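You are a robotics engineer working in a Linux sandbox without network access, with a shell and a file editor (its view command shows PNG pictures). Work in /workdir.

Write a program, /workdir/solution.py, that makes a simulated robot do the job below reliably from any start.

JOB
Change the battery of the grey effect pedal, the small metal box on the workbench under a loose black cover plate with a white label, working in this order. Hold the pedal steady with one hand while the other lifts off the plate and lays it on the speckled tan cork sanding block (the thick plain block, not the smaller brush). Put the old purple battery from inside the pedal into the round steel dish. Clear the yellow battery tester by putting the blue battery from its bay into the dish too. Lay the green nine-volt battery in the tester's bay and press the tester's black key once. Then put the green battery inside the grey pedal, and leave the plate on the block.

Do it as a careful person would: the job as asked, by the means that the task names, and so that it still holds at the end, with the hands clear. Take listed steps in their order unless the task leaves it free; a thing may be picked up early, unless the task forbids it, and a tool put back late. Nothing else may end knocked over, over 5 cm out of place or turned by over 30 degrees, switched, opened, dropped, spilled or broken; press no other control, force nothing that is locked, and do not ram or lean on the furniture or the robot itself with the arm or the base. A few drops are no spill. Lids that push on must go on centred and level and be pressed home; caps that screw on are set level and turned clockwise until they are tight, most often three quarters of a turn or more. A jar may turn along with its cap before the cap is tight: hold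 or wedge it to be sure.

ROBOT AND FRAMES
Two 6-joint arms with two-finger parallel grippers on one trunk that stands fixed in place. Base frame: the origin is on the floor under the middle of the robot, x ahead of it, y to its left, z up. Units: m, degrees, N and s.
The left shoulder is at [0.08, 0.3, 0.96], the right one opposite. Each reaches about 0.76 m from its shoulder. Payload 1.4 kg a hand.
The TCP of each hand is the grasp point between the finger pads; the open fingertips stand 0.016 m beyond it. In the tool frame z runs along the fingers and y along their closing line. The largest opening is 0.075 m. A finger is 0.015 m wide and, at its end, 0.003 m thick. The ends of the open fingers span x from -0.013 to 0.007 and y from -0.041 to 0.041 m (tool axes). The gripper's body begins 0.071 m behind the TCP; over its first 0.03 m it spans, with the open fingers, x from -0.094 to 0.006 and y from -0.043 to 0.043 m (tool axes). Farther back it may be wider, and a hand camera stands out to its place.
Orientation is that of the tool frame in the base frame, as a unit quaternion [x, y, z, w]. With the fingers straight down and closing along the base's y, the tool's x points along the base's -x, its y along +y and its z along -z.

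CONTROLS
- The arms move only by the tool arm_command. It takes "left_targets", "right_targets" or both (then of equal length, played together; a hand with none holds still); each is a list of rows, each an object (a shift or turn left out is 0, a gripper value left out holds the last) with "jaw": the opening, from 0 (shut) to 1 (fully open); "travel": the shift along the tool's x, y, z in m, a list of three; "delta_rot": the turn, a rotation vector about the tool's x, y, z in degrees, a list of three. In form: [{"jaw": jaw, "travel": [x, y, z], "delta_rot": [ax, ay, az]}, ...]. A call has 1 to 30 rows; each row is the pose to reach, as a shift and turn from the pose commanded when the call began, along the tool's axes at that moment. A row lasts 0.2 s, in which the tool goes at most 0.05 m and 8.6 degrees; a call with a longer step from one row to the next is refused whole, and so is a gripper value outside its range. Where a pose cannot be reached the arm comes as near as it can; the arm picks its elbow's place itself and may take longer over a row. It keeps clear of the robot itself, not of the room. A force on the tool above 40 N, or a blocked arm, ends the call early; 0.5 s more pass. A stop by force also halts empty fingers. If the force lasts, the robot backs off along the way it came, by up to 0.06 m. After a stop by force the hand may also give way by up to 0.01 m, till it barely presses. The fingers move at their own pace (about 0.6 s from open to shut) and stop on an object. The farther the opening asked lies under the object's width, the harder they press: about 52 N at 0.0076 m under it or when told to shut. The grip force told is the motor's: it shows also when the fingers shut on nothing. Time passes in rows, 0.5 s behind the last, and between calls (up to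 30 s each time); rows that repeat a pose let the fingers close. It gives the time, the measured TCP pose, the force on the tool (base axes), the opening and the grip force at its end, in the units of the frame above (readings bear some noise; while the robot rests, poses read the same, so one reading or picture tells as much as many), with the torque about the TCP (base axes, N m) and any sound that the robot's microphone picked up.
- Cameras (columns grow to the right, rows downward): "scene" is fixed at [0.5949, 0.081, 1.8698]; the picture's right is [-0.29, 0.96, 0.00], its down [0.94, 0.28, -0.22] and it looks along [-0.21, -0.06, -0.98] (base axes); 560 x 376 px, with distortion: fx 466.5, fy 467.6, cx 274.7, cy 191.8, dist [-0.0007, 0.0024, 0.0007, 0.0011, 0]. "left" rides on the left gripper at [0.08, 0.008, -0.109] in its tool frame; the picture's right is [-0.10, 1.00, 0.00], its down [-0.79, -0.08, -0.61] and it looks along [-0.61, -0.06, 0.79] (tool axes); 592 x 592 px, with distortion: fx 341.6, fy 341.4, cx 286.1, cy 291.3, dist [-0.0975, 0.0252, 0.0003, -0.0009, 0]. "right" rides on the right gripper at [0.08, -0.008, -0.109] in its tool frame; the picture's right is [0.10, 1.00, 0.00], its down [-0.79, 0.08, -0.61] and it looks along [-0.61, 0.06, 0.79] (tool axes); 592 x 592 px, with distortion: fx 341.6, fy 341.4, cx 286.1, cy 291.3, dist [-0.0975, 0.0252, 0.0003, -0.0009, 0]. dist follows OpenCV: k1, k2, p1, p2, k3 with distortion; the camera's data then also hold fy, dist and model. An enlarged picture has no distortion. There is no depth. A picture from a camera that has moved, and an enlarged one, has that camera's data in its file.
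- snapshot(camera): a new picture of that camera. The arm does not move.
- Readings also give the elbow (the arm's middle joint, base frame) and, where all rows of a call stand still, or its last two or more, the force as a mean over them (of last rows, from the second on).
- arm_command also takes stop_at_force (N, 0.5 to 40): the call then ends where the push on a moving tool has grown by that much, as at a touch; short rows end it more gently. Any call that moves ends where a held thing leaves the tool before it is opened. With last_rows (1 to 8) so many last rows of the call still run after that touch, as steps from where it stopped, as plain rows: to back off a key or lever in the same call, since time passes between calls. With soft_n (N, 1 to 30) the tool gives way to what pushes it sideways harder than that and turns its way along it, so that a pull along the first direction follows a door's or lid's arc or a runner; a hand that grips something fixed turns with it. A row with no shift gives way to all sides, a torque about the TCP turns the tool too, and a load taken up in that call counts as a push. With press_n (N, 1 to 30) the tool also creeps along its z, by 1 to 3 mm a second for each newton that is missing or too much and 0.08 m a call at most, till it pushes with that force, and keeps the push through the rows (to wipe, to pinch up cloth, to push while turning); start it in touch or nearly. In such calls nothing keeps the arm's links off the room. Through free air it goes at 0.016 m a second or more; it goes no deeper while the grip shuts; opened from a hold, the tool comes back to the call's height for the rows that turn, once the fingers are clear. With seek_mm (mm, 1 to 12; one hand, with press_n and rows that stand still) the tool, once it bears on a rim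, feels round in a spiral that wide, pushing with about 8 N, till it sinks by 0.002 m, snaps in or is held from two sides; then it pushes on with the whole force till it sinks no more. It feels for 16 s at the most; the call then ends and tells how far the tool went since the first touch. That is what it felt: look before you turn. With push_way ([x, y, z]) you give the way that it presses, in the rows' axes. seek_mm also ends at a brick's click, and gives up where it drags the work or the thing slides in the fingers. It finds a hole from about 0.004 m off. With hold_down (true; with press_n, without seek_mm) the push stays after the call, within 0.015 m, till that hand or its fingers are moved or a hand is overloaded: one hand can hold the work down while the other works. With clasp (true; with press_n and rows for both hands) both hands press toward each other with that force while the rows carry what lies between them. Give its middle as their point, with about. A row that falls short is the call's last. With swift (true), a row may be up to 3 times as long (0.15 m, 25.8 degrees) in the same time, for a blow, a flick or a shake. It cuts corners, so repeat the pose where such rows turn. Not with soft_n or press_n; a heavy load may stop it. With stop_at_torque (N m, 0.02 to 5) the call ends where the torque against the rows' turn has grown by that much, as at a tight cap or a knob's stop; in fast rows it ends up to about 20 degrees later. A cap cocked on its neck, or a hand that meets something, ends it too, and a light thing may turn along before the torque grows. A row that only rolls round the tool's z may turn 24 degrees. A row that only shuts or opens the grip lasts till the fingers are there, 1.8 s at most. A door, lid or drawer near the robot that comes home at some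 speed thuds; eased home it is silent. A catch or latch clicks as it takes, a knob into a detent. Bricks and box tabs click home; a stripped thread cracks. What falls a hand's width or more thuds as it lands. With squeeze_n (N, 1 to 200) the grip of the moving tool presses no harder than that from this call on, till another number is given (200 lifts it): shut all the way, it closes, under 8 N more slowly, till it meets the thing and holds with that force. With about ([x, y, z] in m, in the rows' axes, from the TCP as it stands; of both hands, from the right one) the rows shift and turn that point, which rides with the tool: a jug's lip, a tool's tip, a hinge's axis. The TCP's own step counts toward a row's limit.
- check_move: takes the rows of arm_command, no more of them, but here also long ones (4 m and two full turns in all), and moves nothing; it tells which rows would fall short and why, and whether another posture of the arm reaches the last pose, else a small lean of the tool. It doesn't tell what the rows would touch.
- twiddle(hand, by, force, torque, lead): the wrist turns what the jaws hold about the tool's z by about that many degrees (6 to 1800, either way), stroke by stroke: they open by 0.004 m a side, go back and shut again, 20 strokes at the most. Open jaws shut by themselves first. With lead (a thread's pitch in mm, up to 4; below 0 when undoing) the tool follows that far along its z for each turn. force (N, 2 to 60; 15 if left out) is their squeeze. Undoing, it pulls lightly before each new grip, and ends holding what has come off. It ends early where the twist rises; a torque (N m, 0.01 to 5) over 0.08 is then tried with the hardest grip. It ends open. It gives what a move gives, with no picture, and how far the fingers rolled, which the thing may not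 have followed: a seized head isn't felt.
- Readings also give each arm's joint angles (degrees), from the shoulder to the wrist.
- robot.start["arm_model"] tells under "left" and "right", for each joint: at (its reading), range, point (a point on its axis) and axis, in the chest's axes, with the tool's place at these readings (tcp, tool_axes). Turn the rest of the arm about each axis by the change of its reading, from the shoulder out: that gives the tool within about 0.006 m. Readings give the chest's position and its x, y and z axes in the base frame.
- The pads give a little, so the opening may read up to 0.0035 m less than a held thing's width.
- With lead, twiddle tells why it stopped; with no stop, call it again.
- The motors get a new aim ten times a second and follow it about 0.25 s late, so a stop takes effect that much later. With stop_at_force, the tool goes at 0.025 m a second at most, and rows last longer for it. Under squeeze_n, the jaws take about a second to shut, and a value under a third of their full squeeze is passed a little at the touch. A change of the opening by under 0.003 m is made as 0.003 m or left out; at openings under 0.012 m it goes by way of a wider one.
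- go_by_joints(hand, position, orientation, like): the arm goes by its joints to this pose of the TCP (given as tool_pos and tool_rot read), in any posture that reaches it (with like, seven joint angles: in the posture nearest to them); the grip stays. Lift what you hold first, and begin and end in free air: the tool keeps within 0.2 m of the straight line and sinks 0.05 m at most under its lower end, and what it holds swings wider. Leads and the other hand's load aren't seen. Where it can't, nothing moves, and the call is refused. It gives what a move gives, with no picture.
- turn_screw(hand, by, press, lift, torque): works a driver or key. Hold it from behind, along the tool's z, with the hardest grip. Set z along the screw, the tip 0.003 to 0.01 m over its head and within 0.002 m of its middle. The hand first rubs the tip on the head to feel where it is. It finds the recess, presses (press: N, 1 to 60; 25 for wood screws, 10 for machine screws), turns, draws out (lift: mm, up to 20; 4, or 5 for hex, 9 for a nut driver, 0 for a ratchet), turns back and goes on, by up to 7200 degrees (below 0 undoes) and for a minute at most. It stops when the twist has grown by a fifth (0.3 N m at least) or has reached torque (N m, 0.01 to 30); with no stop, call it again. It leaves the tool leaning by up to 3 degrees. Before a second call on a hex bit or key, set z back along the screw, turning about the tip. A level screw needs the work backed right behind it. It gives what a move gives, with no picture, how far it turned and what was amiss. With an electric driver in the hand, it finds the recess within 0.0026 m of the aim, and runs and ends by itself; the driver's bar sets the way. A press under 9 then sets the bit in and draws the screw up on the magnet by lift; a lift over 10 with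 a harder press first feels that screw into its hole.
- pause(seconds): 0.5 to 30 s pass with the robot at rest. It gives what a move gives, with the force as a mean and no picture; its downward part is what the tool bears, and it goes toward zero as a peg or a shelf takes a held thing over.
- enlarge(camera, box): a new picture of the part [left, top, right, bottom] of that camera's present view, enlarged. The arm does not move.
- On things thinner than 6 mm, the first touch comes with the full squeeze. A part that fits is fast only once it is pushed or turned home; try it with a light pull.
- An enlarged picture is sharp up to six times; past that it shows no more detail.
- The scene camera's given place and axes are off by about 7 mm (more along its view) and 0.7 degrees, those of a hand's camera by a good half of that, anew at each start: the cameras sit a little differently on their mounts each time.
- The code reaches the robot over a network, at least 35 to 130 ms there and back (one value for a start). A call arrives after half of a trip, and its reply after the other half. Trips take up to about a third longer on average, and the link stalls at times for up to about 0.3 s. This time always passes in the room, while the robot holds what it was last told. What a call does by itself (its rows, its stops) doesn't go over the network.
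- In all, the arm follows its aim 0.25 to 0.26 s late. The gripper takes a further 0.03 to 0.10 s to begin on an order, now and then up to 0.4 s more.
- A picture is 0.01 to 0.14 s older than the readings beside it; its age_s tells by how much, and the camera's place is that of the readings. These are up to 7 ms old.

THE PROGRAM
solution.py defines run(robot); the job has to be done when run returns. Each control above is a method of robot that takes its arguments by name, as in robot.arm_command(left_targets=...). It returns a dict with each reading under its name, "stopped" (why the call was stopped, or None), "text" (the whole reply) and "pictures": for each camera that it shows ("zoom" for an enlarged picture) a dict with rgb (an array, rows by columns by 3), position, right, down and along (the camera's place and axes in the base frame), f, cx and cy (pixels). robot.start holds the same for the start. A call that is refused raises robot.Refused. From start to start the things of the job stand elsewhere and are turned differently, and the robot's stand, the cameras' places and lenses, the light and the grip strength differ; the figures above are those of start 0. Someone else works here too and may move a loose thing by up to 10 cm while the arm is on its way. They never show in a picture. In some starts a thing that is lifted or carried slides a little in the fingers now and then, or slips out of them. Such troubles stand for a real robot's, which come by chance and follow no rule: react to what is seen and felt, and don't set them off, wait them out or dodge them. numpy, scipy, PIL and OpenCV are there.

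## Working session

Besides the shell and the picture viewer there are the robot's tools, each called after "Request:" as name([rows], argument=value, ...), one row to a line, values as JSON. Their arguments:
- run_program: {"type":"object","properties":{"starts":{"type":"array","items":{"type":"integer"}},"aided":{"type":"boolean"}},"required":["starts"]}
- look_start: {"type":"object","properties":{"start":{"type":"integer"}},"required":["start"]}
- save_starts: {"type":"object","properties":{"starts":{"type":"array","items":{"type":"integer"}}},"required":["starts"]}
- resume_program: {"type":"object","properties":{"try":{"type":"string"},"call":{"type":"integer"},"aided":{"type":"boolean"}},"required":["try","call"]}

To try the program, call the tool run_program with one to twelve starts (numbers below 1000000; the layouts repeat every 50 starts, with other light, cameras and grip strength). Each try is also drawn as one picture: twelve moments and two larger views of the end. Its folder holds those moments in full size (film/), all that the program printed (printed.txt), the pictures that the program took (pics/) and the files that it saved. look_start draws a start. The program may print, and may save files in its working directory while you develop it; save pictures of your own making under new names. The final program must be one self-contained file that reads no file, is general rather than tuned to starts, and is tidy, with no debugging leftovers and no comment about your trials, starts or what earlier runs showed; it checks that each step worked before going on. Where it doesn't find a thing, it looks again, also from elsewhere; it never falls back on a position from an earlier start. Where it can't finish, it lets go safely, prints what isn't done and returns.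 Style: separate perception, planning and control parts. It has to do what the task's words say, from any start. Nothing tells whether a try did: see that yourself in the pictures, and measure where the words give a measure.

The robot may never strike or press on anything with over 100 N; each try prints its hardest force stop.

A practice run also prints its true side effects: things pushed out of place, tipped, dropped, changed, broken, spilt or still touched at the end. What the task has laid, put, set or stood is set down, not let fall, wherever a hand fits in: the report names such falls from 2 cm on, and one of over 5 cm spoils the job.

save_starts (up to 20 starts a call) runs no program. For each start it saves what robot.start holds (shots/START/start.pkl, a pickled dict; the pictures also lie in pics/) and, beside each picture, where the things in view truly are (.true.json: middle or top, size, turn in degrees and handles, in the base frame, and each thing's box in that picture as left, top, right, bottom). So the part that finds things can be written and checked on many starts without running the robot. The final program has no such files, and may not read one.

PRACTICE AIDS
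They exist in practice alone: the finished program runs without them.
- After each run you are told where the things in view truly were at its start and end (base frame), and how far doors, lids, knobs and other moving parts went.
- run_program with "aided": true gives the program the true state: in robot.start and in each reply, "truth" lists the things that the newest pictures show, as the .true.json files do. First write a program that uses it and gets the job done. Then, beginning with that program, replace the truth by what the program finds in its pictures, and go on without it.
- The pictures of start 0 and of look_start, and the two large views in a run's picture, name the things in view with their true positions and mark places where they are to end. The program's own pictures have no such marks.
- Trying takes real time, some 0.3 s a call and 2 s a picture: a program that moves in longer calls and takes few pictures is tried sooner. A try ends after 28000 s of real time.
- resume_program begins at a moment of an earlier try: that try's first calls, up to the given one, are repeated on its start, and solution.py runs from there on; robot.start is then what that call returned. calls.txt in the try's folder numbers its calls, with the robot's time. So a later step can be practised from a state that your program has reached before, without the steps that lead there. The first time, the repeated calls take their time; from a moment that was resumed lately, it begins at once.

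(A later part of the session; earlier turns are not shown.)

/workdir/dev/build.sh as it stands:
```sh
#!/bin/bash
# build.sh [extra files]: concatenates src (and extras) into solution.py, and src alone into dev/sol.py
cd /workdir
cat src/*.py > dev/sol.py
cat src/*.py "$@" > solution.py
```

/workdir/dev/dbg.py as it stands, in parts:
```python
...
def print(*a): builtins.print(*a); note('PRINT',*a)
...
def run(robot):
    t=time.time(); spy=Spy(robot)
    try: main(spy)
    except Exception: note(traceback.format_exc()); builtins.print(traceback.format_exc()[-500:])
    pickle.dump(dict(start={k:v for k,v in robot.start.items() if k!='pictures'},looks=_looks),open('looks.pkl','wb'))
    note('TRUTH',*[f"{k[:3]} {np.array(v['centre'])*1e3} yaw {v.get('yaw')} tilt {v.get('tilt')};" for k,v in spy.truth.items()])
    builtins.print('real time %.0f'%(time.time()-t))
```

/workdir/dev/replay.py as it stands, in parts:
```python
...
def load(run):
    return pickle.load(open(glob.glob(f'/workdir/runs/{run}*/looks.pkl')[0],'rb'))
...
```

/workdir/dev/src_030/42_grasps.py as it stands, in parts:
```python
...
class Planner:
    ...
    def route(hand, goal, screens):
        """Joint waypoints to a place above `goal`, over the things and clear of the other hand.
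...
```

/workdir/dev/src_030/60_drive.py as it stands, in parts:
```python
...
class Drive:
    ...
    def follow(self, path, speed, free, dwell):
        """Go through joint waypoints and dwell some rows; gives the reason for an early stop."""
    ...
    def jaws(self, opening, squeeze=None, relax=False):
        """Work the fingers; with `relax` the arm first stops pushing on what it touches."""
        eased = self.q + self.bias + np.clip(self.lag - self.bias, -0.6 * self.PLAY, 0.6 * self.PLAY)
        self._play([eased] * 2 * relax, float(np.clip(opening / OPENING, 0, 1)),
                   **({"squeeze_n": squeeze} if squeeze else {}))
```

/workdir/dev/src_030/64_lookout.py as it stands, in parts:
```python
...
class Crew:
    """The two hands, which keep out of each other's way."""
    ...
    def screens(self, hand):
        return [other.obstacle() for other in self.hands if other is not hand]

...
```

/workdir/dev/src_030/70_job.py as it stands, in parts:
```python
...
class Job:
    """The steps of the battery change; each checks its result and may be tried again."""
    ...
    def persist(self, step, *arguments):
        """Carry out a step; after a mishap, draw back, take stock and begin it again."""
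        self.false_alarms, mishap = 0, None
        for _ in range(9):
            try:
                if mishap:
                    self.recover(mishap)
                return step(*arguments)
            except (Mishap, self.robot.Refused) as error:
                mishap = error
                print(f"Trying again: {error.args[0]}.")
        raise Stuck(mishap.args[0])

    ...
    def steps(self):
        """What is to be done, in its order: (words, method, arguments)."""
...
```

View /workdir/runs/030_start54/film.png

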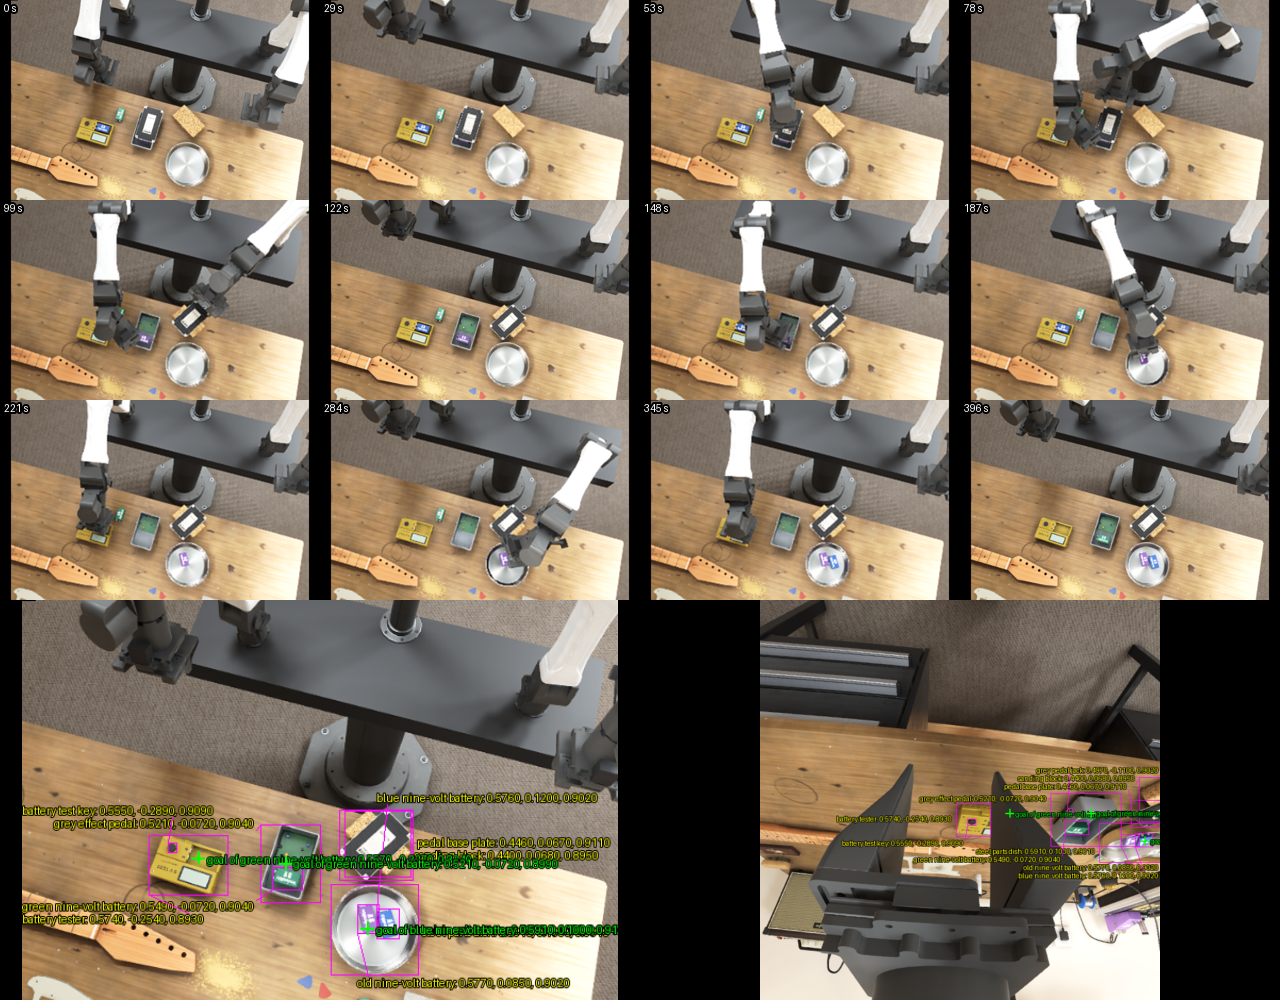

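```bash
cd /workdir; grep -H "Trying again\|Stopping" runs/0{1[2-9],2,3}*/printed.txt | sed -E 's/runs.//; s/.printed.txt:/ /; s/Trying again: //' | sort | uniq -c | cut -c1-130 | awk '{$1=$1};1' | tail -70
```

```text
1 012_start0 the blue battery has moved.
1 012_start0 the green battery has moved.
6 013_start1 the blue battery has moved.
2 013_start1 the blue battery slipped out of the right hand.
1 013_start2 Stopping: the left arm stopped (left hand out of reach, approached as far as the arm can).
9 013_start2 the left arm stopped (left hand out of reach, approached as far as the arm can).
1 013_start3 Stopping: the left arm stopped (left hand out of reach, approached as far as the arm can).
9 013_start3 the left arm stopped (left hand out of reach, approached as far as the arm can).
1 013_start4 Stopping: the left arm stopped (left hand out of reach, approached as far as the arm can).
10 013_start4 the left arm stopped (left hand out of reach, approached as far as the arm can).
1 013_start5 the block has moved.
1 013_start5 the green battery has moved.
1 013_start5 the left arm stopped (left hand out of reach, approached as far as the arm can).
1 013_start6 Stopping: no hand can take the purple battery to the dish.
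1 016_start2 the dish has moved.
3 016_start3 the block has moved.
1 016_start3 the block is not where it was.
1 016_start3 the dish has moved.
1 016_start4 Stopping: the blue battery cannot be found.
1 016_start6 the blue battery has moved.
1 016_start6 the blue battery is not where it was.
1 016_start7 the block has moved.
2 016_start8 the blue battery has moved.
1 016_start8 the fingers do not get round the plate.
1 017_start10 the dish is not where it was.
1 017_start12 the green battery is not where it was.
1 017_start12 the plate is not where it was.
1 017_start12 the right arm does not reach there.
1 017_start4 the green battery slipped out of the right hand.
1 017_start4 the purple battery is not where it was.
1 017_start7 Stopping: the plate cannot be found.
1 017_start7 the left hand missed the plate.
1 019_start18 the blue battery slipped out of the right hand.
1 019_start19 the purple battery slipped out of the left hand.
1 019_start7 the green battery is not where it was.
1 020_start23 the green battery slipped out of the right hand.
1 020_start25 the blue battery is not where it was.
1 020_start25 the blue battery slipped out of the right hand.
1 020_start27 the green battery is not where it was.
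1 021_start31 the right arm stopped (stopped in row 2 (right hand): the force on the tool passed its limit at 40 N (the read
1 021_start35 the left arm stopped (stopped in row 2 (left hand): the force on the tool passed its limit at 40 N (the readin
1 021_start39 Stopping: the dish cannot be found.
1 021_start39 the dish is not where it was.
1 021_start39 the plate is not where it was.
1 025_start12 the blue battery is not where it was.
1 025_start12 the fingers do not get round the pedal's wall.
1 025_start33 the green battery is not where it was.
1 025_start35 the blue battery is not where it was.
1 025_start39 the blue battery is not where it was.
1 025_start39 the plate is not where it was.
1 025_start4 the left arm stopped (stopped in row 1 (right hand): the held thing left the tool; the commanded pose is now th
1 028_start12 the blue battery is not where it was.
1 028_start12 the right arm does not reach there.
1 028_start39 the green battery is not where it was.
1 028_start4 the blue battery is not where it was.
1 028_start50 the green battery is not where it was.
1 028_start51 Stopping: the green battery is not where it was.
1 028_start51 the block is not where it was.
9 028_start51 the green battery is not where it was.
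1 028_start53 the block is not where it was.
2 028_start56 the purple battery slipped out of the left hand.
1 029_start39 Stopping: no hand can take the green battery to the tester.
3 029_start59 the blue battery slipped out of the right hand.
1 029_start64 the blue battery slipped out of the left hand.
1 030_start54 the purple battery slipped out of the right hand.
1 030_start65 the green battery is not where it was.
1 030_start67 the blue battery is not where it was.
1 030_start71 the green battery slipped out of the right hand.
```

```bash
cd /workdir; cat > dev/inject.py <<'E'

# ---- practice only: let the plate fall part of the way through its first carry, to try the recovery
_travel0=Crew._travel; _dropped=[]
def _travel1(self,hand,q):
    if hand.load is not None and hand.load.name=='plate' and not _dropped:
        f=np.random.default_rng(int(hand.robot.start['pictures']['scene']['rgb'].sum())).uniform(-0.1,1.0); _dropped.append(f)
        way=self.planner.route(hand,q,self.screens(hand))
        hand.follow(way[:2]+[way[1]+(way[2]-way[1])*max(f,0.01)],0.11)
        hand.drive.jaws(0.075); hand.drive.jaws(0.0); print('INJECTED DROP at %.2f'%f)
        hand.follow([hand.drive.q+np.eye(6)[1]*-0.3],0.05)
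    _travel0(self,hand,q)
Crew._travel=_travel1
def main(spy):
    job=Job(spy); steps=job.steps; job.steps=lambda:steps()[:2]; job.run()
E
dev/build.sh dev/dbg.py dev/inject.py
```

```text
(no output)
```

Request:
run_program(starts=[72,73,74,75,76,77,78,80], aided=true)

```text
start 72: the program ran to its end; ended at 149 s after 67 calls; force stops 0; side effects: pedal base plate was dropped, not set down; picture: runs/031_start72/film.png
truly, at the start (base frame, m): grey effect pedal middle [0.47, -0.07, 0.904], turned 0.0 degrees; pedal base plate middle [0.445, -0.064, 0.929], turned 0.0 degrees; sanding block middle [0.41, 0.17, 0.895], turned -61.0 degrees; old nine-volt battery middle [0.498, -0.071, 0.904], turned -90.0 degrees; steel parts dish middle [0.55, 0.1, 0.901], turned -90.0 degrees; blue nine-volt battery middle [0.502, -0.225, 0.902], turned -90.0 degrees; green nine-volt battery middle [0.384, -0.19, 0.888], turned 116.0 degrees; tester bay top [0.502, -0.223, 0.894], turned -90.0 degrees; battery test key middle [0.502, -0.285, 0.909], slid to -0.0 (shut 0.0, open 0.002); battery tester middle [0.52, -0.25, 0.893], turned -90.0 degrees; grey pedal jack middle [0.446, -0.109, 0.902], turned to 0.0 degrees (shut 0.0, open 8.0); volume pot middle [0.675, 0.27, 0.903], turned -90.0 degrees; pot holding block middle [0.675, 0.255, 0.895], turned -90.0 degrees; red hookup wire middle [0.675, 0.238, 0.908], turned -90.0 degrees; desoldering wick middle [0.691, 0.114, 0.884], turned -20.0 degrees; scorched soldering board middle [0.715, 0.265, 0.883], turned -90.0 degrees
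truly, at the end (base frame, m): grey effect pedal middle [0.47, -0.07, 0.904], turned 0.0 degrees; pedal base plate middle [0.443, 0.006, 0.881], turned -1.0 degrees; sanding block middle [0.41, 0.17, 0.895], turned -61.0 degrees; old nine-volt battery middle [0.498, -0.071, 0.904], turned -90.0 degrees; steel parts dish middle [0.55, 0.1, 0.901], turned -90.0 degrees; blue nine-volt battery middle [0.502, -0.225, 0.902], turned -90.0 degrees; green nine-volt battery middle [0.384, -0.19, 0.888], turned 116.0 degrees; tester bay top [0.502, -0.223, 0.894], turned -90.0 degrees; battery test key middle [0.502, -0.285, 0.909], slid to -0.0 (shut 0.0, open 0.002); battery tester middle [0.52, -0.25, 0.893], turned -90.0 degrees; grey pedal jack middle [0.446, -0.108, 0.902], turned to 0.0 degrees (shut 0.0, open 8.0); volume pot middle [0.675, 0.27, 0.903], turned -90.0 degrees
truly, parts that move: battery test key slides from 0 (shut) to 2 (open) mm: -0 at the start, -0 to -0 on the way, -0 at the end; grey pedal jack turns from 0 (shut) to 8 (open) degrees: 0 at the start, 0 to 0 on the way, 0 at the end
INJECTED DROP at 0.11
Trying again: the plate slipped out of the left hand.
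Stopping: no hand can take the plate to the block.
Not done: hold the pedal and lay its plate on the block
real time 219

start 73: the program ran to its end; ended at 133 s after 60 calls; force stops 0; side effects: none; picture: runs/031_start73/film.png
truly, at the start (base frame, m): grey effect pedal middle [0.42, 0.03, 0.904], turned 0.0 degrees; pedal base plate middle [0.395, 0.036, 0.929], turned 0.0 degrees; sanding block middle [0.364, 0.282, 0.895], turned -86.0 degrees; old nine-volt battery middle [0.448, 0.029, 0.904], turned -90.0 degrees; steel parts dish middle [0.5, 0.2, 0.901], turned -90.0 degrees; blue nine-volt battery middle [0.452, -0.125, 0.902], turned -90.0 degrees; green nine-volt battery middle [0.347, -0.075, 0.888], turned 47.0 degrees; tester bay top [0.452, -0.123, 0.894], turned -90.0 degrees; battery test key middle [0.452, -0.185, 0.909], slid to -0.0 (shut 0.0, open 0.002); red hookup wire middle [0.625, 0.338, 0.908], turned -90.0 degrees; volume pot middle [0.625, 0.37, 0.903], turned -90.0 degrees; pot holding block middle [0.625, 0.355, 0.895], turned -90.0 degrees; desoldering wick middle [0.641, 0.214, 0.884], turned -20.0 degrees; red plectrum middle [0.614, 0.145, 0.881], turned -60.0 degrees; top bench drawer middle [0.485, -0.57, 0.76], slid to 0.0 (shut 0.0, open 0.36); blue plectrum middle [0.61, 0.109, 0.881], turned 10.0 degrees
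truly, at the end (base frame, m): grey effect pedal middle [0.42, 0.029, 0.904], turned 0.0 degrees; pedal base plate middle [0.372, 0.217, 0.916], turned -58.0 degrees; sanding block middle [0.361, 0.282, 0.895], turned -86.0 degrees; old nine-volt battery middle [0.448, 0.028, 0.904], turned -91.0 degrees; steel parts dish middle [0.5, 0.2, 0.901], turned -90.0 degrees; blue nine-volt battery middle [0.452, -0.125, 0.902], turned -90.0 degrees; green nine-volt battery middle [0.347, -0.075, 0.888], turned 47.0 degrees; tester bay top [0.452, -0.123, 0.894], turned -90.0 degrees; battery test key middle [0.452, -0.185, 0.909], slid to -0.0 (shut 0.0, open 0.002); battery tester middle [0.47, -0.15, 0.893], turned -90.0 degrees; grey pedal jack middle [0.395, -0.009, 0.902], turned to 0.0 degrees (shut 0.0, open 8.0); volume pot middle [0.625, 0.37, 0.903], turned -90.0 degrees; red hookup wire middle [0.625, 0.338, 0.908], turned -90.0 degrees; pot holding block middle [0.625, 0.355, 0.895], turned -90.0 degrees; spare guitar neck middle [0.628, -0.409, 0.89], turned -90.0 degrees; desoldering wick middle [0.641, 0.214, 0.884], turned -20.0 degrees
truly, parts that move: battery test key slides from 0 (shut) to 2 (open) mm: -0 at the start, -0 to -0 on the way, -0 at the end; top bench drawer slides from 0 (shut) to 360 (open) mm: 0 at the start, 0 to 0 on the way, 0 at the end; grey pedal jack turns from 0 (shut) to 8 (open) degrees: 0 at the start, 0 to 0 on the way, 0 at the end
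INJECTED DROP at 0.68
Trying again: the plate slipped out of the left hand.
Stopping: no hand can take the plate to the block.
Not done: hold the pedal and lay its plate on the block
real time 200

start 74: the program ran to its end; ended at 145 s after 71 calls; force stops 0; side effects: pedal base plate was dropped, not set down; picture: runs/031_start74/film.png
truly, at the start (base frame, m): grey effect pedal middle [0.47, -0.02, 0.904], turned 0.0 degrees; pedal base plate middle [0.445, -0.014, 0.929], turned 0.0 degrees; sanding block middle [0.391, 0.204, 0.895], turned 82.0 degrees; old nine-volt battery middle [0.498, -0.021, 0.904], turned -90.0 degrees; steel parts dish middle [0.537, 0.145, 0.901], turned -93.0 degrees; blue nine-volt battery middle [0.502, -0.175, 0.902], turned -90.0 degrees; green nine-volt battery middle [0.368, -0.099, 0.888], turned -58.0 degrees; tester bay top [0.502, -0.173, 0.894], turned -90.0 degrees; battery test key middle [0.502, -0.235, 0.909], slid to -0.0 (shut 0.0, open 0.002); battery tester middle [0.52, -0.2, 0.893], turned -90.0 degrees; grey pedal jack middle [0.446, -0.059, 0.902], turned to 0.0 degrees (shut 0.0, open 8.0); top bench drawer middle [0.535, -0.62, 0.76], slid to 0.0 (shut 0.0, open 0.36); red plectrum middle [0.664, 0.095, 0.881], turned -60.0 degrees; spare guitar neck middle [0.678, -0.459, 0.89], turned -90.0 degrees; blue plectrum middle [0.66, 0.059, 0.881], turned 10.0 degrees
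truly, at the end (base frame, m): grey effect pedal middle [0.469, -0.021, 0.904], turned -1.0 degrees; pedal base plate middle [0.427, 0.084, 0.881], turned -36.0 degrees; sanding block middle [0.391, 0.204, 0.895], turned 82.0 degrees; old nine-volt battery middle [0.497, -0.022, 0.904], turned -91.0 degrees; steel parts dish middle [0.537, 0.145, 0.901], turned -93.0 degrees; blue nine-volt battery middle [0.502, -0.175, 0.902], turned -90.0 degrees; green nine-volt battery middle [0.368, -0.099, 0.888], turned -58.0 degrees; tester bay top [0.502, -0.173, 0.894], turned -90.0 degrees; battery test key middle [0.502, -0.235, 0.909], slid to -0.0 (shut 0.0, open 0.002); battery tester middle [0.52, -0.2, 0.893], turned -90.0 degrees; grey pedal jack middle [0.445, -0.059, 0.902], turned to 0.0 degrees (shut 0.0, open 8.0); pot holding block middle [0.675, 0.305, 0.895], turned -90.0 degrees; red hookup wire middle [0.675, 0.288, 0.908], turned -90.0 degrees
truly, parts that move: battery test key slides from 0 (shut) to 2 (open) mm: -0 at the start, -0 to -0 on the way, -0 at the end; grey pedal jack turns from 0 (shut) to 8 (open) degrees: 0 at the start, 0 to 0 on the way, 0 at the end; top bench drawer slides from 0 (shut) to 360 (open) mm: 0 at the start, 0 to 0 on the way, 0 at the end
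INJECTED DROP at 0.34
Trying again: the plate slipped out of the left hand.
Stopping: no hand can take the plate to the block.
Not done: hold the pedal and lay its plate on the block
real time 216

start 75: the program ran to its end; ended at 293 s after 142 calls; force stops 0; side effects: none; picture: runs/031_start75/film.png
truly, at the start (base frame, m): grey effect pedal middle [0.52, 0.03, 0.904], turned 0.0 degrees; pedal base plate middle [0.495, 0.036, 0.929], turned 0.0 degrees; sanding block middle [0.433, 0.219, 0.895], turned 8.0 degrees; old nine-volt battery middle [0.548, 0.029, 0.904], turned -90.0 degrees; steel parts dish middle [0.6, 0.2, 0.901], turned -90.0 degrees; blue nine-volt battery middle [0.552, -0.125, 0.902], turned -90.0 degrees; green nine-volt battery middle [0.489, -0.121, 0.888], turned -85.0 degrees; tester bay top [0.552, -0.123, 0.894], turned -90.0 degrees; battery test key middle [0.552, -0.185, 0.909], slid to -0.0 (shut 0.0, open 0.002); battery tester middle [0.57, -0.15, 0.893], turned -90.0 degrees; top bench drawer middle [0.585, -0.57, 0.76], slid to 0.0 (shut 0.0, open 0.36); pot holding block middle [0.725, 0.355, 0.895], turned -90.0 degrees; red hookup wire middle [0.725, 0.338, 0.908], turned -90.0 degrees; desoldering wick middle [0.741, 0.214, 0.884], turned -20.0 degrees; volume pot middle [0.725, 0.37, 0.903], turned -90.0 degrees; red plectrum middle [0.714, 0.145, 0.881], turned -60.0 degrees
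truly, at the end (base frame, m): grey effect pedal middle [0.52, 0.028, 0.904], turned 1.0 degrees; pedal base plate middle [0.432, 0.219, 0.911], turned 8.0 degrees; sanding block middle [0.433, 0.219, 0.895], turned 8.0 degrees; old nine-volt battery middle [0.548, 0.027, 0.904], turned -89.0 degrees; steel parts dish middle [0.6, 0.2, 0.901], turned -90.0 degrees; blue nine-volt battery middle [0.552, -0.125, 0.902], turned -90.0 degrees; green nine-volt battery middle [0.489, -0.121, 0.888], turned -85.0 degrees; tester bay top [0.552, -0.123, 0.894], turned -90.0 degrees; battery test key middle [0.552, -0.185, 0.909], slid to -0.0 (shut 0.0, open 0.002); battery tester middle [0.57, -0.15, 0.893], turned -90.0 degrees; grey pedal jack middle [0.496, -0.011, 0.902], turned to 0.0 degrees (shut 0.0, open 8.0)
truly, parts that move: battery test key slides from 0 (shut) to 2 (open) mm: -0 at the start, -0 to -0 on the way, -0 at the end; top bench drawer slides from 0 (shut) to 360 (open) mm: 0 at the start, 0 to 0 on the way, 0 at the end; grey pedal jack turns from 0 (shut) to 8 (open) degrees: 0 at the start, 0 to 0 on the way, 0 at the end
INJECTED DROP at 0.83
Trying again: the plate slipped out of the left hand.
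Trying again: the right hand missed the plate.
The battery is changed.
real time 369

start 76: the program ran to its end; ended at 597 s after 216 calls; force stops 0; side effects: pedal base plate tipped; pedal base plate on the floor; pedal base plate was dropped, not set down; picture: runs/031_start76/film.png
truly, at the start (base frame, m): grey effect pedal middle [0.47, -0.02, 0.904], turned 0.0 degrees; pedal base plate middle [0.445, -0.014, 0.929], turned 0.0 degrees; sanding block middle [0.38, 0.13, 0.895], turned 72.0 degrees; old nine-volt battery middle [0.498, -0.021, 0.904], turned -90.0 degrees; steel parts dish middle [0.537, 0.13, 0.901], turned 159.0 degrees; blue nine-volt battery middle [0.502, -0.175, 0.902], turned -90.0 degrees; green nine-volt battery middle [0.399, -0.087, 0.888], turned 9.0 degrees; tester bay top [0.502, -0.173, 0.894], turned -90.0 degrees; battery test key middle [0.502, -0.235, 0.909], slid to -0.0 (shut 0.0, open 0.002); battery tester middle [0.52, -0.2, 0.893], turned -90.0 degrees; grey pedal jack middle [0.446, -0.059, 0.902], turned to 0.0 degrees (shut 0.0, open 8.0); pot holding block middle [0.675, 0.305, 0.895], turned -90.0 degrees; volume pot middle [0.675, 0.32, 0.903], turned -90.0 degrees; red hookup wire middle [0.675, 0.288, 0.908], turned -90.0 degrees; desoldering wick middle [0.691, 0.164, 0.884], turned -20.0 degrees; top bench drawer middle [0.535, -0.62, 0.76], slid to 0.0 (shut 0.0, open 0.36)
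truly, at the end (base frame, m): grey effect pedal middle [0.466, -0.025, 0.904], turned 3.0 degrees; pedal base plate middle [0.289, -0.122, 0.001], turned -49.0 degrees; sanding block middle [0.39, 0.165, 0.895], turned 71.0 degrees; old nine-volt battery middle [0.494, -0.025, 0.904], turned -87.0 degrees; steel parts dish middle [0.537, 0.13, 0.901], turned 159.0 degrees; blue nine-volt battery middle [0.502, -0.175, 0.902], turned -90.0 degrees; green nine-volt battery middle [0.399, -0.087, 0.888], turned 9.0 degrees; tester bay top [0.502, -0.173, 0.894], turned -90.0 degrees; battery test key middle [0.502, -0.235, 0.909], slid to -0.0 (shut 0.0, open 0.002); battery tester middle [0.52, -0.2, 0.893], turned -90.0 degrees; grey pedal jack middle [0.444, -0.065, 0.902], turned to 0.0 degrees (shut 0.0, open 8.0); volume pot middle [0.675, 0.32, 0.903], turned -90.0 degrees; pot holding block middle [0.675, 0.305, 0.895], turned -90.0 degrees; red hookup wire middle [0.675, 0.288, 0.908], turned -90.0 degrees
truly, parts that move: battery test key slides from 0 (shut) to 2 (open) mm: -0 at the start, -0 to -0 on the way, -0 at the end; grey pedal jack turns from 0 (shut) to 8 (open) degrees: 0 at the start, 0 to 0 on the way, 0 at the end; top bench drawer slides from 0 (shut) to 360 (open) mm: 0 at the start, 0 to 0 on the way, 0 at the end
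INJECTED DROP at 0.80
Trying again: the plate slipped out of the left hand.
Trying again: the left hand missed the plate.
Trying again: the left hand missed the plate.
Stopping: the plate cannot be found.
Not done: hold the pedal and lay its plate on the block
real time 572

start 77: the program ran to its end; ended at 230 s after 131 calls; force stops 0; side effects: none; picture: runs/031_start77/film.png
truly, at the start (base frame, m): grey effect pedal middle [0.47, -0.02, 0.904], turned 0.0 degrees; pedal base plate middle [0.445, -0.014, 0.929], turned 0.0 degrees; sanding block middle [0.399, 0.159, 0.895], turned -40.0 degrees; old nine-volt battery middle [0.498, -0.021, 0.904], turned -90.0 degrees; steel parts dish middle [0.55, 0.15, 0.901], turned -90.0 degrees; blue nine-volt battery middle [0.502, -0.175, 0.902], turned -90.0 degrees; green nine-volt battery middle [0.383, -0.111, 0.888], turned 154.0 degrees; tester bay top [0.502, -0.173, 0.894], turned -90.0 degrees; battery test key middle [0.502, -0.235, 0.909], slid to -0.0 (shut 0.0, open 0.002); battery tester middle [0.52, -0.2, 0.893], turned -90.0 degrees; top bench drawer middle [0.535, -0.62, 0.76], slid to 0.0 (shut 0.0, open 0.36); red plectrum middle [0.664, 0.095, 0.881], turned -60.0 degrees; spare guitar neck middle [0.678, -0.459, 0.89], turned -90.0 degrees; blue plectrum middle [0.66, 0.059, 0.881], turned 10.0 degrees
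truly, at the end (base frame, m): grey effect pedal middle [0.472, -0.02, 0.904], turned 0.0 degrees; pedal base plate middle [0.403, 0.16, 0.911], turned -40.0 degrees; sanding block middle [0.399, 0.159, 0.895], turned -40.0 degrees; old nine-volt battery middle [0.5, -0.021, 0.904], turned -90.0 degrees; steel parts dish middle [0.55, 0.15, 0.901], turned -90.0 degrees; blue nine-volt battery middle [0.502, -0.175, 0.902], turned -90.0 degrees; green nine-volt battery middle [0.383, -0.111, 0.888], turned 154.0 degrees; tester bay top [0.502, -0.173, 0.894], turned -90.0 degrees; battery test key middle [0.502, -0.235, 0.909], slid to -0.0 (shut 0.0, open 0.002); battery tester middle [0.52, -0.2, 0.893], turned -90.0 degrees; grey pedal jack middle [0.448, -0.058, 0.902], turned to -0.0 degrees (shut 0.0, open 8.0); volume pot middle [0.675, 0.32, 0.903], turned -90.0 degrees
truly, parts that move: battery test key slides from 0 (shut) to 2 (open) mm: -0 at the start, -0 to -0 on the way, -0 at the end; top bench drawer slides from 0 (shut) to 360 (open) mm: 0 at the start, 0 to 0 on the way, 0 at the end; grey pedal jack turns from 0 (shut) to 8 (open) degrees: 0 at the start, 0 to 0 on the way, -0 at the end
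INJECTED DROP at -0.07
Trying again: the plate slipped out of the left hand.
The battery is changed.
real time 335

start 78: the program ran to its end; ended at 453 s after 148 calls; force stops 0; side effects: pedal base plate tipped; pedal base plate was dropped, not set down; picture: runs/031_start78/film.png
truly, at the start (base frame, m): grey effect pedal middle [0.47, -0.02, 0.904], turned 0.0 degrees; pedal base plate middle [0.445, -0.014, 0.929], turned 0.0 degrees; sanding block middle [0.366, 0.211, 0.895], turned 96.0 degrees; old nine-volt battery middle [0.498, -0.021, 0.904], turned -90.0 degrees; steel parts dish middle [0.523, 0.142, 0.901], turned -23.0 degrees; blue nine-volt battery middle [0.502, -0.175, 0.902], turned -90.0 degrees; green nine-volt battery middle [0.386, -0.188, 0.888], turned -89.0 degrees; tester bay top [0.502, -0.173, 0.894], turned -90.0 degrees; battery test key middle [0.502, -0.235, 0.909], slid to -0.0 (shut 0.0, open 0.002); battery tester middle [0.52, -0.2, 0.893], turned -90.0 degrees; top bench drawer middle [0.535, -0.62, 0.76], slid to 0.0 (shut 0.0, open 0.36); spare guitar neck middle [0.678, -0.459, 0.89], turned -90.0 degrees; case latch wing middle [0.605, 0.656, 0.912], turned to 0.0 degrees (shut 0.0, open 180.0); desoldering wick middle [0.691, 0.164, 0.884], turned -20.0 degrees
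truly, at the end (base frame, m): grey effect pedal middle [0.469, -0.021, 0.904], turned 0.0 degrees; pedal base plate middle [0.41, 0.075, 0.881], turned -17.0 degrees; sanding block middle [0.366, 0.212, 0.895], turned 96.0 degrees; old nine-volt battery middle [0.497, -0.022, 0.904], turned -90.0 degrees; steel parts dish middle [0.523, 0.142, 0.901], turned -23.0 degrees; blue nine-volt battery middle [0.502, -0.175, 0.902], turned -90.0 degrees; green nine-volt battery middle [0.386, -0.188, 0.888], turned -89.0 degrees; tester bay top [0.502, -0.173, 0.894], turned -90.0 degrees; battery test key middle [0.502, -0.235, 0.909], slid to -0.0 (shut 0.0, open 0.002); battery tester middle [0.52, -0.2, 0.893], turned -90.0 degrees; grey pedal jack middle [0.445, -0.06, 0.902], turned to 0.0 degrees (shut 0.0, open 8.0); pot holding block middle [0.675, 0.305, 0.895], turned -90.0 degrees; red hookup wire middle [0.675, 0.288, 0.908], turned -90.0 degrees
truly, parts that move: battery test key slides from 0 (shut) to 2 (open) mm: -0 at the start, -0 to -0 on the way, -0 at the end; top bench drawer slides from 0 (shut) to 360 (open) mm: 0 at the start, 0 to 0 on the way, 0 at the end; case latch wing turns from 0 (shut) to 180 (open) degrees: 0 at the start, 0 to 0 on the way, 0 at the end; grey pedal jack turns from 0 (shut) to 8 (open) degrees: 0 at the start, 0 to 0 on the way, 0 at the end
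INJECTED DROP at 0.46
Trying again: the plate slipped out of the left hand.
Stopping: the plate cannot be found.
Not done: hold the pedal and lay its plate on the block
real time 468

start 80: the program ran to its end; ended at 136 s after 57 calls; force stops 0; side effects: pedal base plate was dropped, not set down; picture: runs/031_start80/film.png
truly, at the start (base frame, m): grey effect pedal middle [0.52, 0.03, 0.904], turned 0.0 degrees; pedal base plate middle [0.495, 0.036, 0.929], turned 0.0 degrees; sanding block middle [0.444, 0.219, 0.895], turned -169.0 degrees; old nine-volt battery middle [0.548, 0.029, 0.904], turned -90.0 degrees; steel parts dish middle [0.6, 0.2, 0.901], turned -90.0 degrees; blue nine-volt battery middle [0.552, -0.125, 0.902], turned -90.0 degrees; green nine-volt battery middle [0.49, -0.13, 0.888], turned 142.0 degrees; tester bay top [0.552, -0.123, 0.894], turned -90.0 degrees; battery test key middle [0.552, -0.185, 0.909], slid to -0.0 (shut 0.0, open 0.002); battery tester middle [0.57, -0.15, 0.893], turned -90.0 degrees; grey pedal jack middle [0.496, -0.009, 0.902], turned to 0.0 degrees (shut 0.0, open 8.0); top bench drawer middle [0.585, -0.57, 0.76], slid to 0.0 (shut 0.0, open 0.36); pot holding block middle [0.725, 0.355, 0.895], turned -90.0 degrees; red hookup wire middle [0.725, 0.338, 0.908], turned -90.0 degrees; volume pot middle [0.725, 0.37, 0.903], turned -90.0 degrees; desoldering wick middle [0.741, 0.214, 0.884], turned -20.0 degrees
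truly, at the end (base frame, m): grey effect pedal middle [0.52, 0.029, 0.904], turned 0.0 degrees; pedal base plate middle [0.47, 0.126, 0.881], turned 5.0 degrees; sanding block middle [0.444, 0.219, 0.895], turned -169.0 degrees; old nine-volt battery middle [0.548, 0.028, 0.904], turned -91.0 degrees; steel parts dish middle [0.6, 0.2, 0.901], turned -90.0 degrees; blue nine-volt battery middle [0.552, -0.125, 0.902], turned -90.0 degrees; green nine-volt battery middle [0.49, -0.13, 0.888], turned 142.0 degrees; tester bay top [0.552, -0.123, 0.894], turned -90.0 degrees; battery test key middle [0.552, -0.185, 0.909], slid to -0.0 (shut 0.0, open 0.002); battery tester middle [0.57, -0.15, 0.893], turned -90.0 degrees; grey pedal jack middle [0.496, -0.009, 0.902], turned to 0.0 degrees (shut 0.0, open 8.0)
truly, parts that move: battery test key slides from 0 (shut) to 2 (open) mm: -0 at the start, -0 to -0 on the way, -0 at the end; grey pedal jack turns from 0 (shut) to 8 (open) degrees: 0 at the start, 0 to 0 on the way, 0 at the end; top bench drawer slides from 0 (shut) to 360 (open) mm: 0 at the start, 0 to 0 on the way, 0 at the end
INJECTED DROP at 0.43
Trying again: the plate slipped out of the left hand.
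Stopping: no hand can take the plate to the block.
Not done: hold the pedal and lay its plate on the block
real time 202
```

```bash
cd /workdir; ls; ls dev; wc -l src/*; diff -r src dev/src_030 && echo same
```

```text
dev
pics
runs
shots
solution.py
src
start0
view
base.py
build.sh
crop.py
d004.pkl
d008.pkl
dbg.py
dims.py
e1.py
e2.py
e3.py
e4.py
e5.py
e6.py
e7.py
e8.py
ed.py
fn.sh
inject.py
kin.py
log.py
mkset.py
mont.py
replay.py
sol.py
src_021
src_025
src_028
src_030
t1.py
t10.py
t11.py
t12.py
t13.py
t14.py
t15.py
t16.py
t17.py
t18.py
t19.py
t2.py
t20.py
t21.py
t22.py
t23.py
t24.py
t25.py
t26.py
t27.py
t28.py
t29.py
t3.py
t30.py
t31.py
t32.py
t33.py
t4.py
t40.py
t41.py
t42.py
t43.py
t44.py
t45.py
t46.py
t47.py
t48.py
t49.py
t5.py
t50.py
t51.py
t52.py
t53.py
t54.py
t55.py
t56.py
t57.py
t58.py
t59.py
t6.py
t60.py
t61.py
t62.py
t7.py
t8.py
t9.py
tr.py
util.py
viz.py
x_hold.py
x_lag.py
   105 src/10_geometry.py
   275 src/20_shapes.py
   345 src/30_vision.py
    75 src/32_search.py
   278 src/34_scene.py
   130 src/40_arm_model.py
   132 src/41_goals.py
   351 src/42_grasps.py
    95 src/60_drive.py
   207 src/62_hand.py
   162 src/64_lookout.py
   278 src/70_job.py
  2433 total
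same
```

```bash
cd /workdir; cat src/70_job.py
```

```text
# ======================================================================================
# Control: the job
# ======================================================================================

class Job:
    """The steps of the battery change; each checks its result and may be tried again."""

    def __init__(self, robot):
        self.robot, self.scene = robot, Scene()
        self.planner = Planner(self.scene)
        self.crew = Crew(robot, self.planner)
        self.lookout = Lookout(robot, self.scene, self.planner, self.crew)
        self.false_alarms, self.hold_opening, self.key_pressed = 0, None, False

    def persist(self, step, *arguments):
        """Carry out a step; after a mishap, draw back, take stock and begin it again."""
        self.false_alarms, mishap = 0, None
        for _ in range(9):
            try:
                if mishap:
                    self.recover(mishap)
                return step(*arguments)
            except (Mishap, self.robot.Refused) as error:
                mishap = error
                print(f"Trying again: {error.args[0]}.")
        raise Stuck(mishap.args[0])

    def recover(self, mishap):
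        if isinstance(mishap, Slip):
            lost = mishap.args[1]
            lost.pose, lost.fell = self.scene.settled(lost), True
        for hand in self.crew.free():
            self.crew.withdraw(hand)
        if isinstance(mishap, Misplaced):
            self.false_alarms += 1
            self.lookout.survey()

    def setback(self, hand, reason):
        """A mishap that speaks against the hand's present pose."""
        self.planner.setbacks.append(hand.pose)
        return Mishap(reason)

    def approach(self, move, aim, tolerance, last_gap):
        """Line the hand up over aim(), which is asked anew after each look.

        It looks from on high, from just over the things nearby, and from `last_gap` over the aim.
        """
        hand, anchor, planned = move.hand, move.anchor, aim()
        wanted = [anchor] * (anchor in self.scene.things)
        entry = max(last_gap, self.planner.headroom(planned, hand.tip_balls()))

        def check():
            self.lookout.look(hand, *wanted)
            shift, angle = aim().gap(planned)
            if shift > 0.015 or angle > 10 or wanted and not anchor.measured and self.false_alarms < 3:
                self.planner.setbacks.append(planned)
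                raise Misplaced(f"the {anchor.name} is not where it was")
            if clearance(hand.balls(), aim(), self.scene.standing(anchor), floor=False) < -4 * MM:
                raise Misplaced(f"something is in the way to the {anchor.name}")

        self.crew.travel(hand, hand.angles(planned.raised(entry)))
        check()
        hand.follow([hand.angles(aim().raised(entry))], 0.06)
        for gap in (entry, last_gap) if entry > last_gap + 8 * MM else (entry,):
            if gap < entry:
                hand.lower(aim().raised(gap).p, slack=np.inf)
            for _ in range(5):
                check()
                if hand.steer(aim().raised(gap), tolerance):
                    break

    def pick(self, move):
        hand, thing, run_up = move.hand, move.anchor, self.planner.run_up(move)

        def aim():
            return thing.pose @ move.tool.shifted(run_up)

        hand.open(move.opening)
        depth = thing.top - lowest(hand.tip_balls(), aim())
        spare = (move.opening - width_at(thing, move.tool)) / 2
        tolerance = 1.2 * MM if run_up.any() else float(np.clip(spare / 3, 0.6 * MM, 1.2 * MM))
        self.approach(move, aim, tolerance, depth + 6 * MM)
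        short = hand.lower(aim().p, max(0.0, 7.5 * MM - depth), depth / 3)
        if short > max(0.55 * depth, 1.8 * MM) or run_up.any() and not self.slide_in(move, -run_up):
            thing.doubt = thing.doubt + TOUCHED
            raise self.setback(hand, f"the fingers do not get round the {thing.name}")
        lift = self.planner.lift(thing, thing.pose)
        hand.take(thing, 60)
        hand.rise(lift)

    def slide_in(self, move, way):
        """Step level along `way` till the fingers are round the thing; tells if they get there."""
        hand, thing, ahead = move.hand, move.anchor, move.anchor.pose.R @ unit(way)
        for _ in range(math.ceil(np.linalg.norm(way) / 0.007) + 4):
            self.lookout.look(hand, thing)
            goal = thing.pose @ move.tool
            rest = (goal.p - hand.pose.p) @ ahead
            if rest < 3 * MM and (np.abs(hand.miss(goal)[[0, 2]]) < 4 * MM).all():
                return True
            hand.trim(goal.shifted(-ahead * rest), 0.8 * MM)
            hand.go(Pose(goal.p - ahead * max(0.0, rest - 8 * MM), hand.pose.R), 0.025, free=False)
            thing.doubt = thing.doubt + spread(1.5 * MM, 2, 0, 0)
        return False

    def put(self, hand, stop, goal):
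        """Set the hand's load down at a stop on the way to the goal, or at the goal itself."""
        thing, balls = hand.load, hand.load.shape.balls
        self.lookout.look(hand)
        choice = self.planner.set_down(self.crew.free(), hand, stop, goal, self.crew.fixed())
        if choice is None:
            raise Stuck(f"there is no place for the {thing.name}")
        move, stop = choice
        spot = move.tool @ hand.grip.inverse()

        def aim(R=None):
            """The planned tool pose, shifted for how the load now sits in the fingers."""
            tool, wanted = move.anchor.pose @ move.tool, move.anchor.pose @ spot
            tool = Pose(tool.p, tool.R if R is None else R)
            actual = tool @ hand.grip.inverse()
            return tool.shifted([*(wanted.p - actual.p)[:2], lowest(balls, wanted) - lowest(balls, actual)])

        rest = move.anchor.pose @ spot
        drop = lowest(balls, rest) - self.scene.support(rest.p)
        self.approach(move, aim, stop.tolerance, self.planner.lift(thing, rest))
        if hand.lower(aim(hand.pose.R).p, 4 * MM * (drop < 2 * MM), 3 * MM) > 5.5 * MM:
            raise self.setback(hand, f"the {thing.name} meets something on its way down")
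        hand.open(move.opening)
        thing.pose, thing.fell = self.scene.settled(thing), False
        self.crew.withdraw(hand)

    def move(self, thing, goal):
        """Get a thing to its goal, and see that it is there."""
        crew, lookout, hand = self.crew, self.lookout, self.crew.carrier()
        for detours in range(6):
            stop = None
            if not thing.held:
                self.release_pedal()
                lookout.inspect(thing, hand)
                if goal.anchor.pose is not None and goal.met(thing) and not thing.fell:
                    return
            if not goal.anchor.measured:
                lookout.inspect(goal.anchor)
            if thing is self.scene.plate and not thing.held:
                self.lift_plate(goal)
            if not thing.held:
                carry = self.planner.next_carry(crew.hands, thing, goal, detours)
                if carry is None and goal.met(thing):
                    return
                if carry is None:
                    raise Stuck(f"no hand can take the {thing.name} to the {goal.anchor.name}")
                pick, stop = carry
                self.pick(pick)
            hand = crew.carrier()
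            self.put(hand, stop, goal)
        raise Stuck(f"the {thing.name} does not get to the {goal.anchor.name}")

    def lift_plate(self, goal):
        """Hold the pedal and take the plate. Once that is off, it may be taken without a hold."""
        if not self.scene.pedal.measured:
            self.lookout.inspect(self.scene.pedal)
        pair = self.planner.hold_and_pick(self.crew.hands, goal)
        if pair:
            self.hold_pedal(pair[0])
            self.pick(pair[1])
        elif self.scene.covered(self.scene.pedal):
            raise Stuck("the pedal cannot be held while its plate is lifted")

    def hold_pedal(self, move):
        """Pinch the pedal. Shut all the way on a corner, the fingers could wring it round."""
        crew, hand, pedal = self.crew, move.hand, move.anchor
        corner = abs(move.tool.R[1, 1]) > 0.2
        least, push = (9 * MM, 2.5 * MM) if corner else (0.0, 0.0)
        self.lookout.inspect(pedal, hand)
        hand.open(move.opening)
        self.approach(move, lambda: pedal.pose @ move.tool, 1.5 * MM, 16 * MM)
        if hand.lower((pedal.pose @ move.tool).p, push, 2.5 * MM - push / 2) > 4 * MM - push / 2:
            raise self.setback(hand, "the fingers do not get round the pedal's wall")
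        hand.drive.jaws(least, 12)
        for thing in (pedal, self.scene.plate):
            thing.doubt = thing.doubt + ROUGH
        if not least + 1.3 * MM < hand.drive.opening < move.opening - 2 * MM:
            hand.open(move.opening)
            raise self.setback(hand, "the fingers missed the pedal's wall")
        crew.holder, self.hold_opening = hand, move.opening

    def release_pedal(self):
        hand, self.crew.holder = self.crew.holder, None
        if hand is not None:
            hand.open(self.hold_opening)
            self.scene.pedal.doubt = ROUGH
            self.crew.withdraw(hand)

    def test_battery(self):
        """Lay the green battery in the bay and press the key; its click tells that it went down."""
        tester, green = self.scene.tester, self.scene.green
        if self.key_pressed:
            return
        bay = InBay(self.scene, tester)
        self.move(green, bay)
        if green.trust < 0.88:
            # From one side alone, a battery that leans on the bay's wall can pass for a level one.
            self.lookout.look_at(green.pose.p, green, 0.105, 55)
        move = min(filter(None, map(self.planner.press, self.crew.hands)), key=lambda m: m.cost, default=None)
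        if move is None:
            raise Stuck("no hand reaches the tester's key")
        hand = move.hand
        hand.open(0.0)
        self.approach(move, lambda: tester.pose @ move.tool, 1.2 * MM, 9 * MM)
        if not bay.met(green):
            raise Misplaced("the green battery is no longer in the bay")
        hand.drive.sounds.clear()
        try:
            for push in (12 * MM, 24 * MM):
                if not any("click" in sound for sound in hand.drive.sounds):
                    hand.lower((tester.pose @ move.tool).p, push, np.inf)
            pressed_at = hand.pose
            hand.rise(0.02)
        finally:
            self.key_pressed = any("click" in sound for sound in hand.drive.sounds)
        if not self.key_pressed:
            self.planner.setbacks.append(pressed_at)
            raise Mishap("the key did not click")

    def review(self, goals):
        """See from above that all is where it was put, and mend what is not."""
        seen = self.lookout.survey()
        for thing, goal in goals:
            if thing not in seen or not goal.met(thing):
                self.move(thing, goal)

    def clear_hands(self):
        """Set down whatever is held, let go of the pedal and draw the hands back."""
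        carrier = self.crew.carrier()
        if carrier:
            try:
                self.put(carrier, None, OnBench(self.scene, self.planner.stops(carrier.pose.p)))
            except (Mishap, Stuck):
                if carrier.load is not None:
                    self.put_down_here(carrier)
        self.release_pedal()
        self.crew.park(*self.crew.idle())

    def put_down_here(self, hand):
        gap = lowest(hand.balls(), hand.pose) - self.scene.support(hand.load.pose.p)
        hand.lower(hand.pose.p - Z * gap, push=6 * MM)
        hand.open(min(OPENING, hand.drive.opening + 8 * MM))
        self.crew.withdraw(hand)

    def steps(self):
        """What is to be done, in its order: (words, method, arguments)."""
        scene = self.scene
        goals = [(scene.plate, OnBlock(scene, scene.block)), (scene.purple, InDish(scene, scene.dish)),
                 (scene.blue, InDish(scene, scene.dish)), (scene.green, InPedal(scene, scene.pedal))]
        return [("look over the bench", self.lookout.get_ready, ()),
                ("hold the pedal and lay its plate on the block", self.move, goals[0]),
                ("put the purple battery into the dish", self.move, goals[1]),
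                ("put the blue battery into the dish", self.move, goals[2]),
                ("test the green battery", self.test_battery, ()),
                ("put the green battery into the pedal", self.move, goals[3]),
                ("check the result", self.review, (goals,))]

    def run(self):
        to_do = self.steps()
        try:
            while to_do:
                self.persist(to_do[0][1], *to_do[0][2])
                to_do.pop(0)
        except Stuck as reason:
            print(f"Stopping: {reason}.")
        try:
            self.persist(self.clear_hands)
        except Stuck:
            to_do.append(("draw the hands back",))
        print("Not done: " + "; ".join(step[0] for step in to_do) if to_do else "The battery is changed.")


def run(robot):
    Job(robot).run()
```

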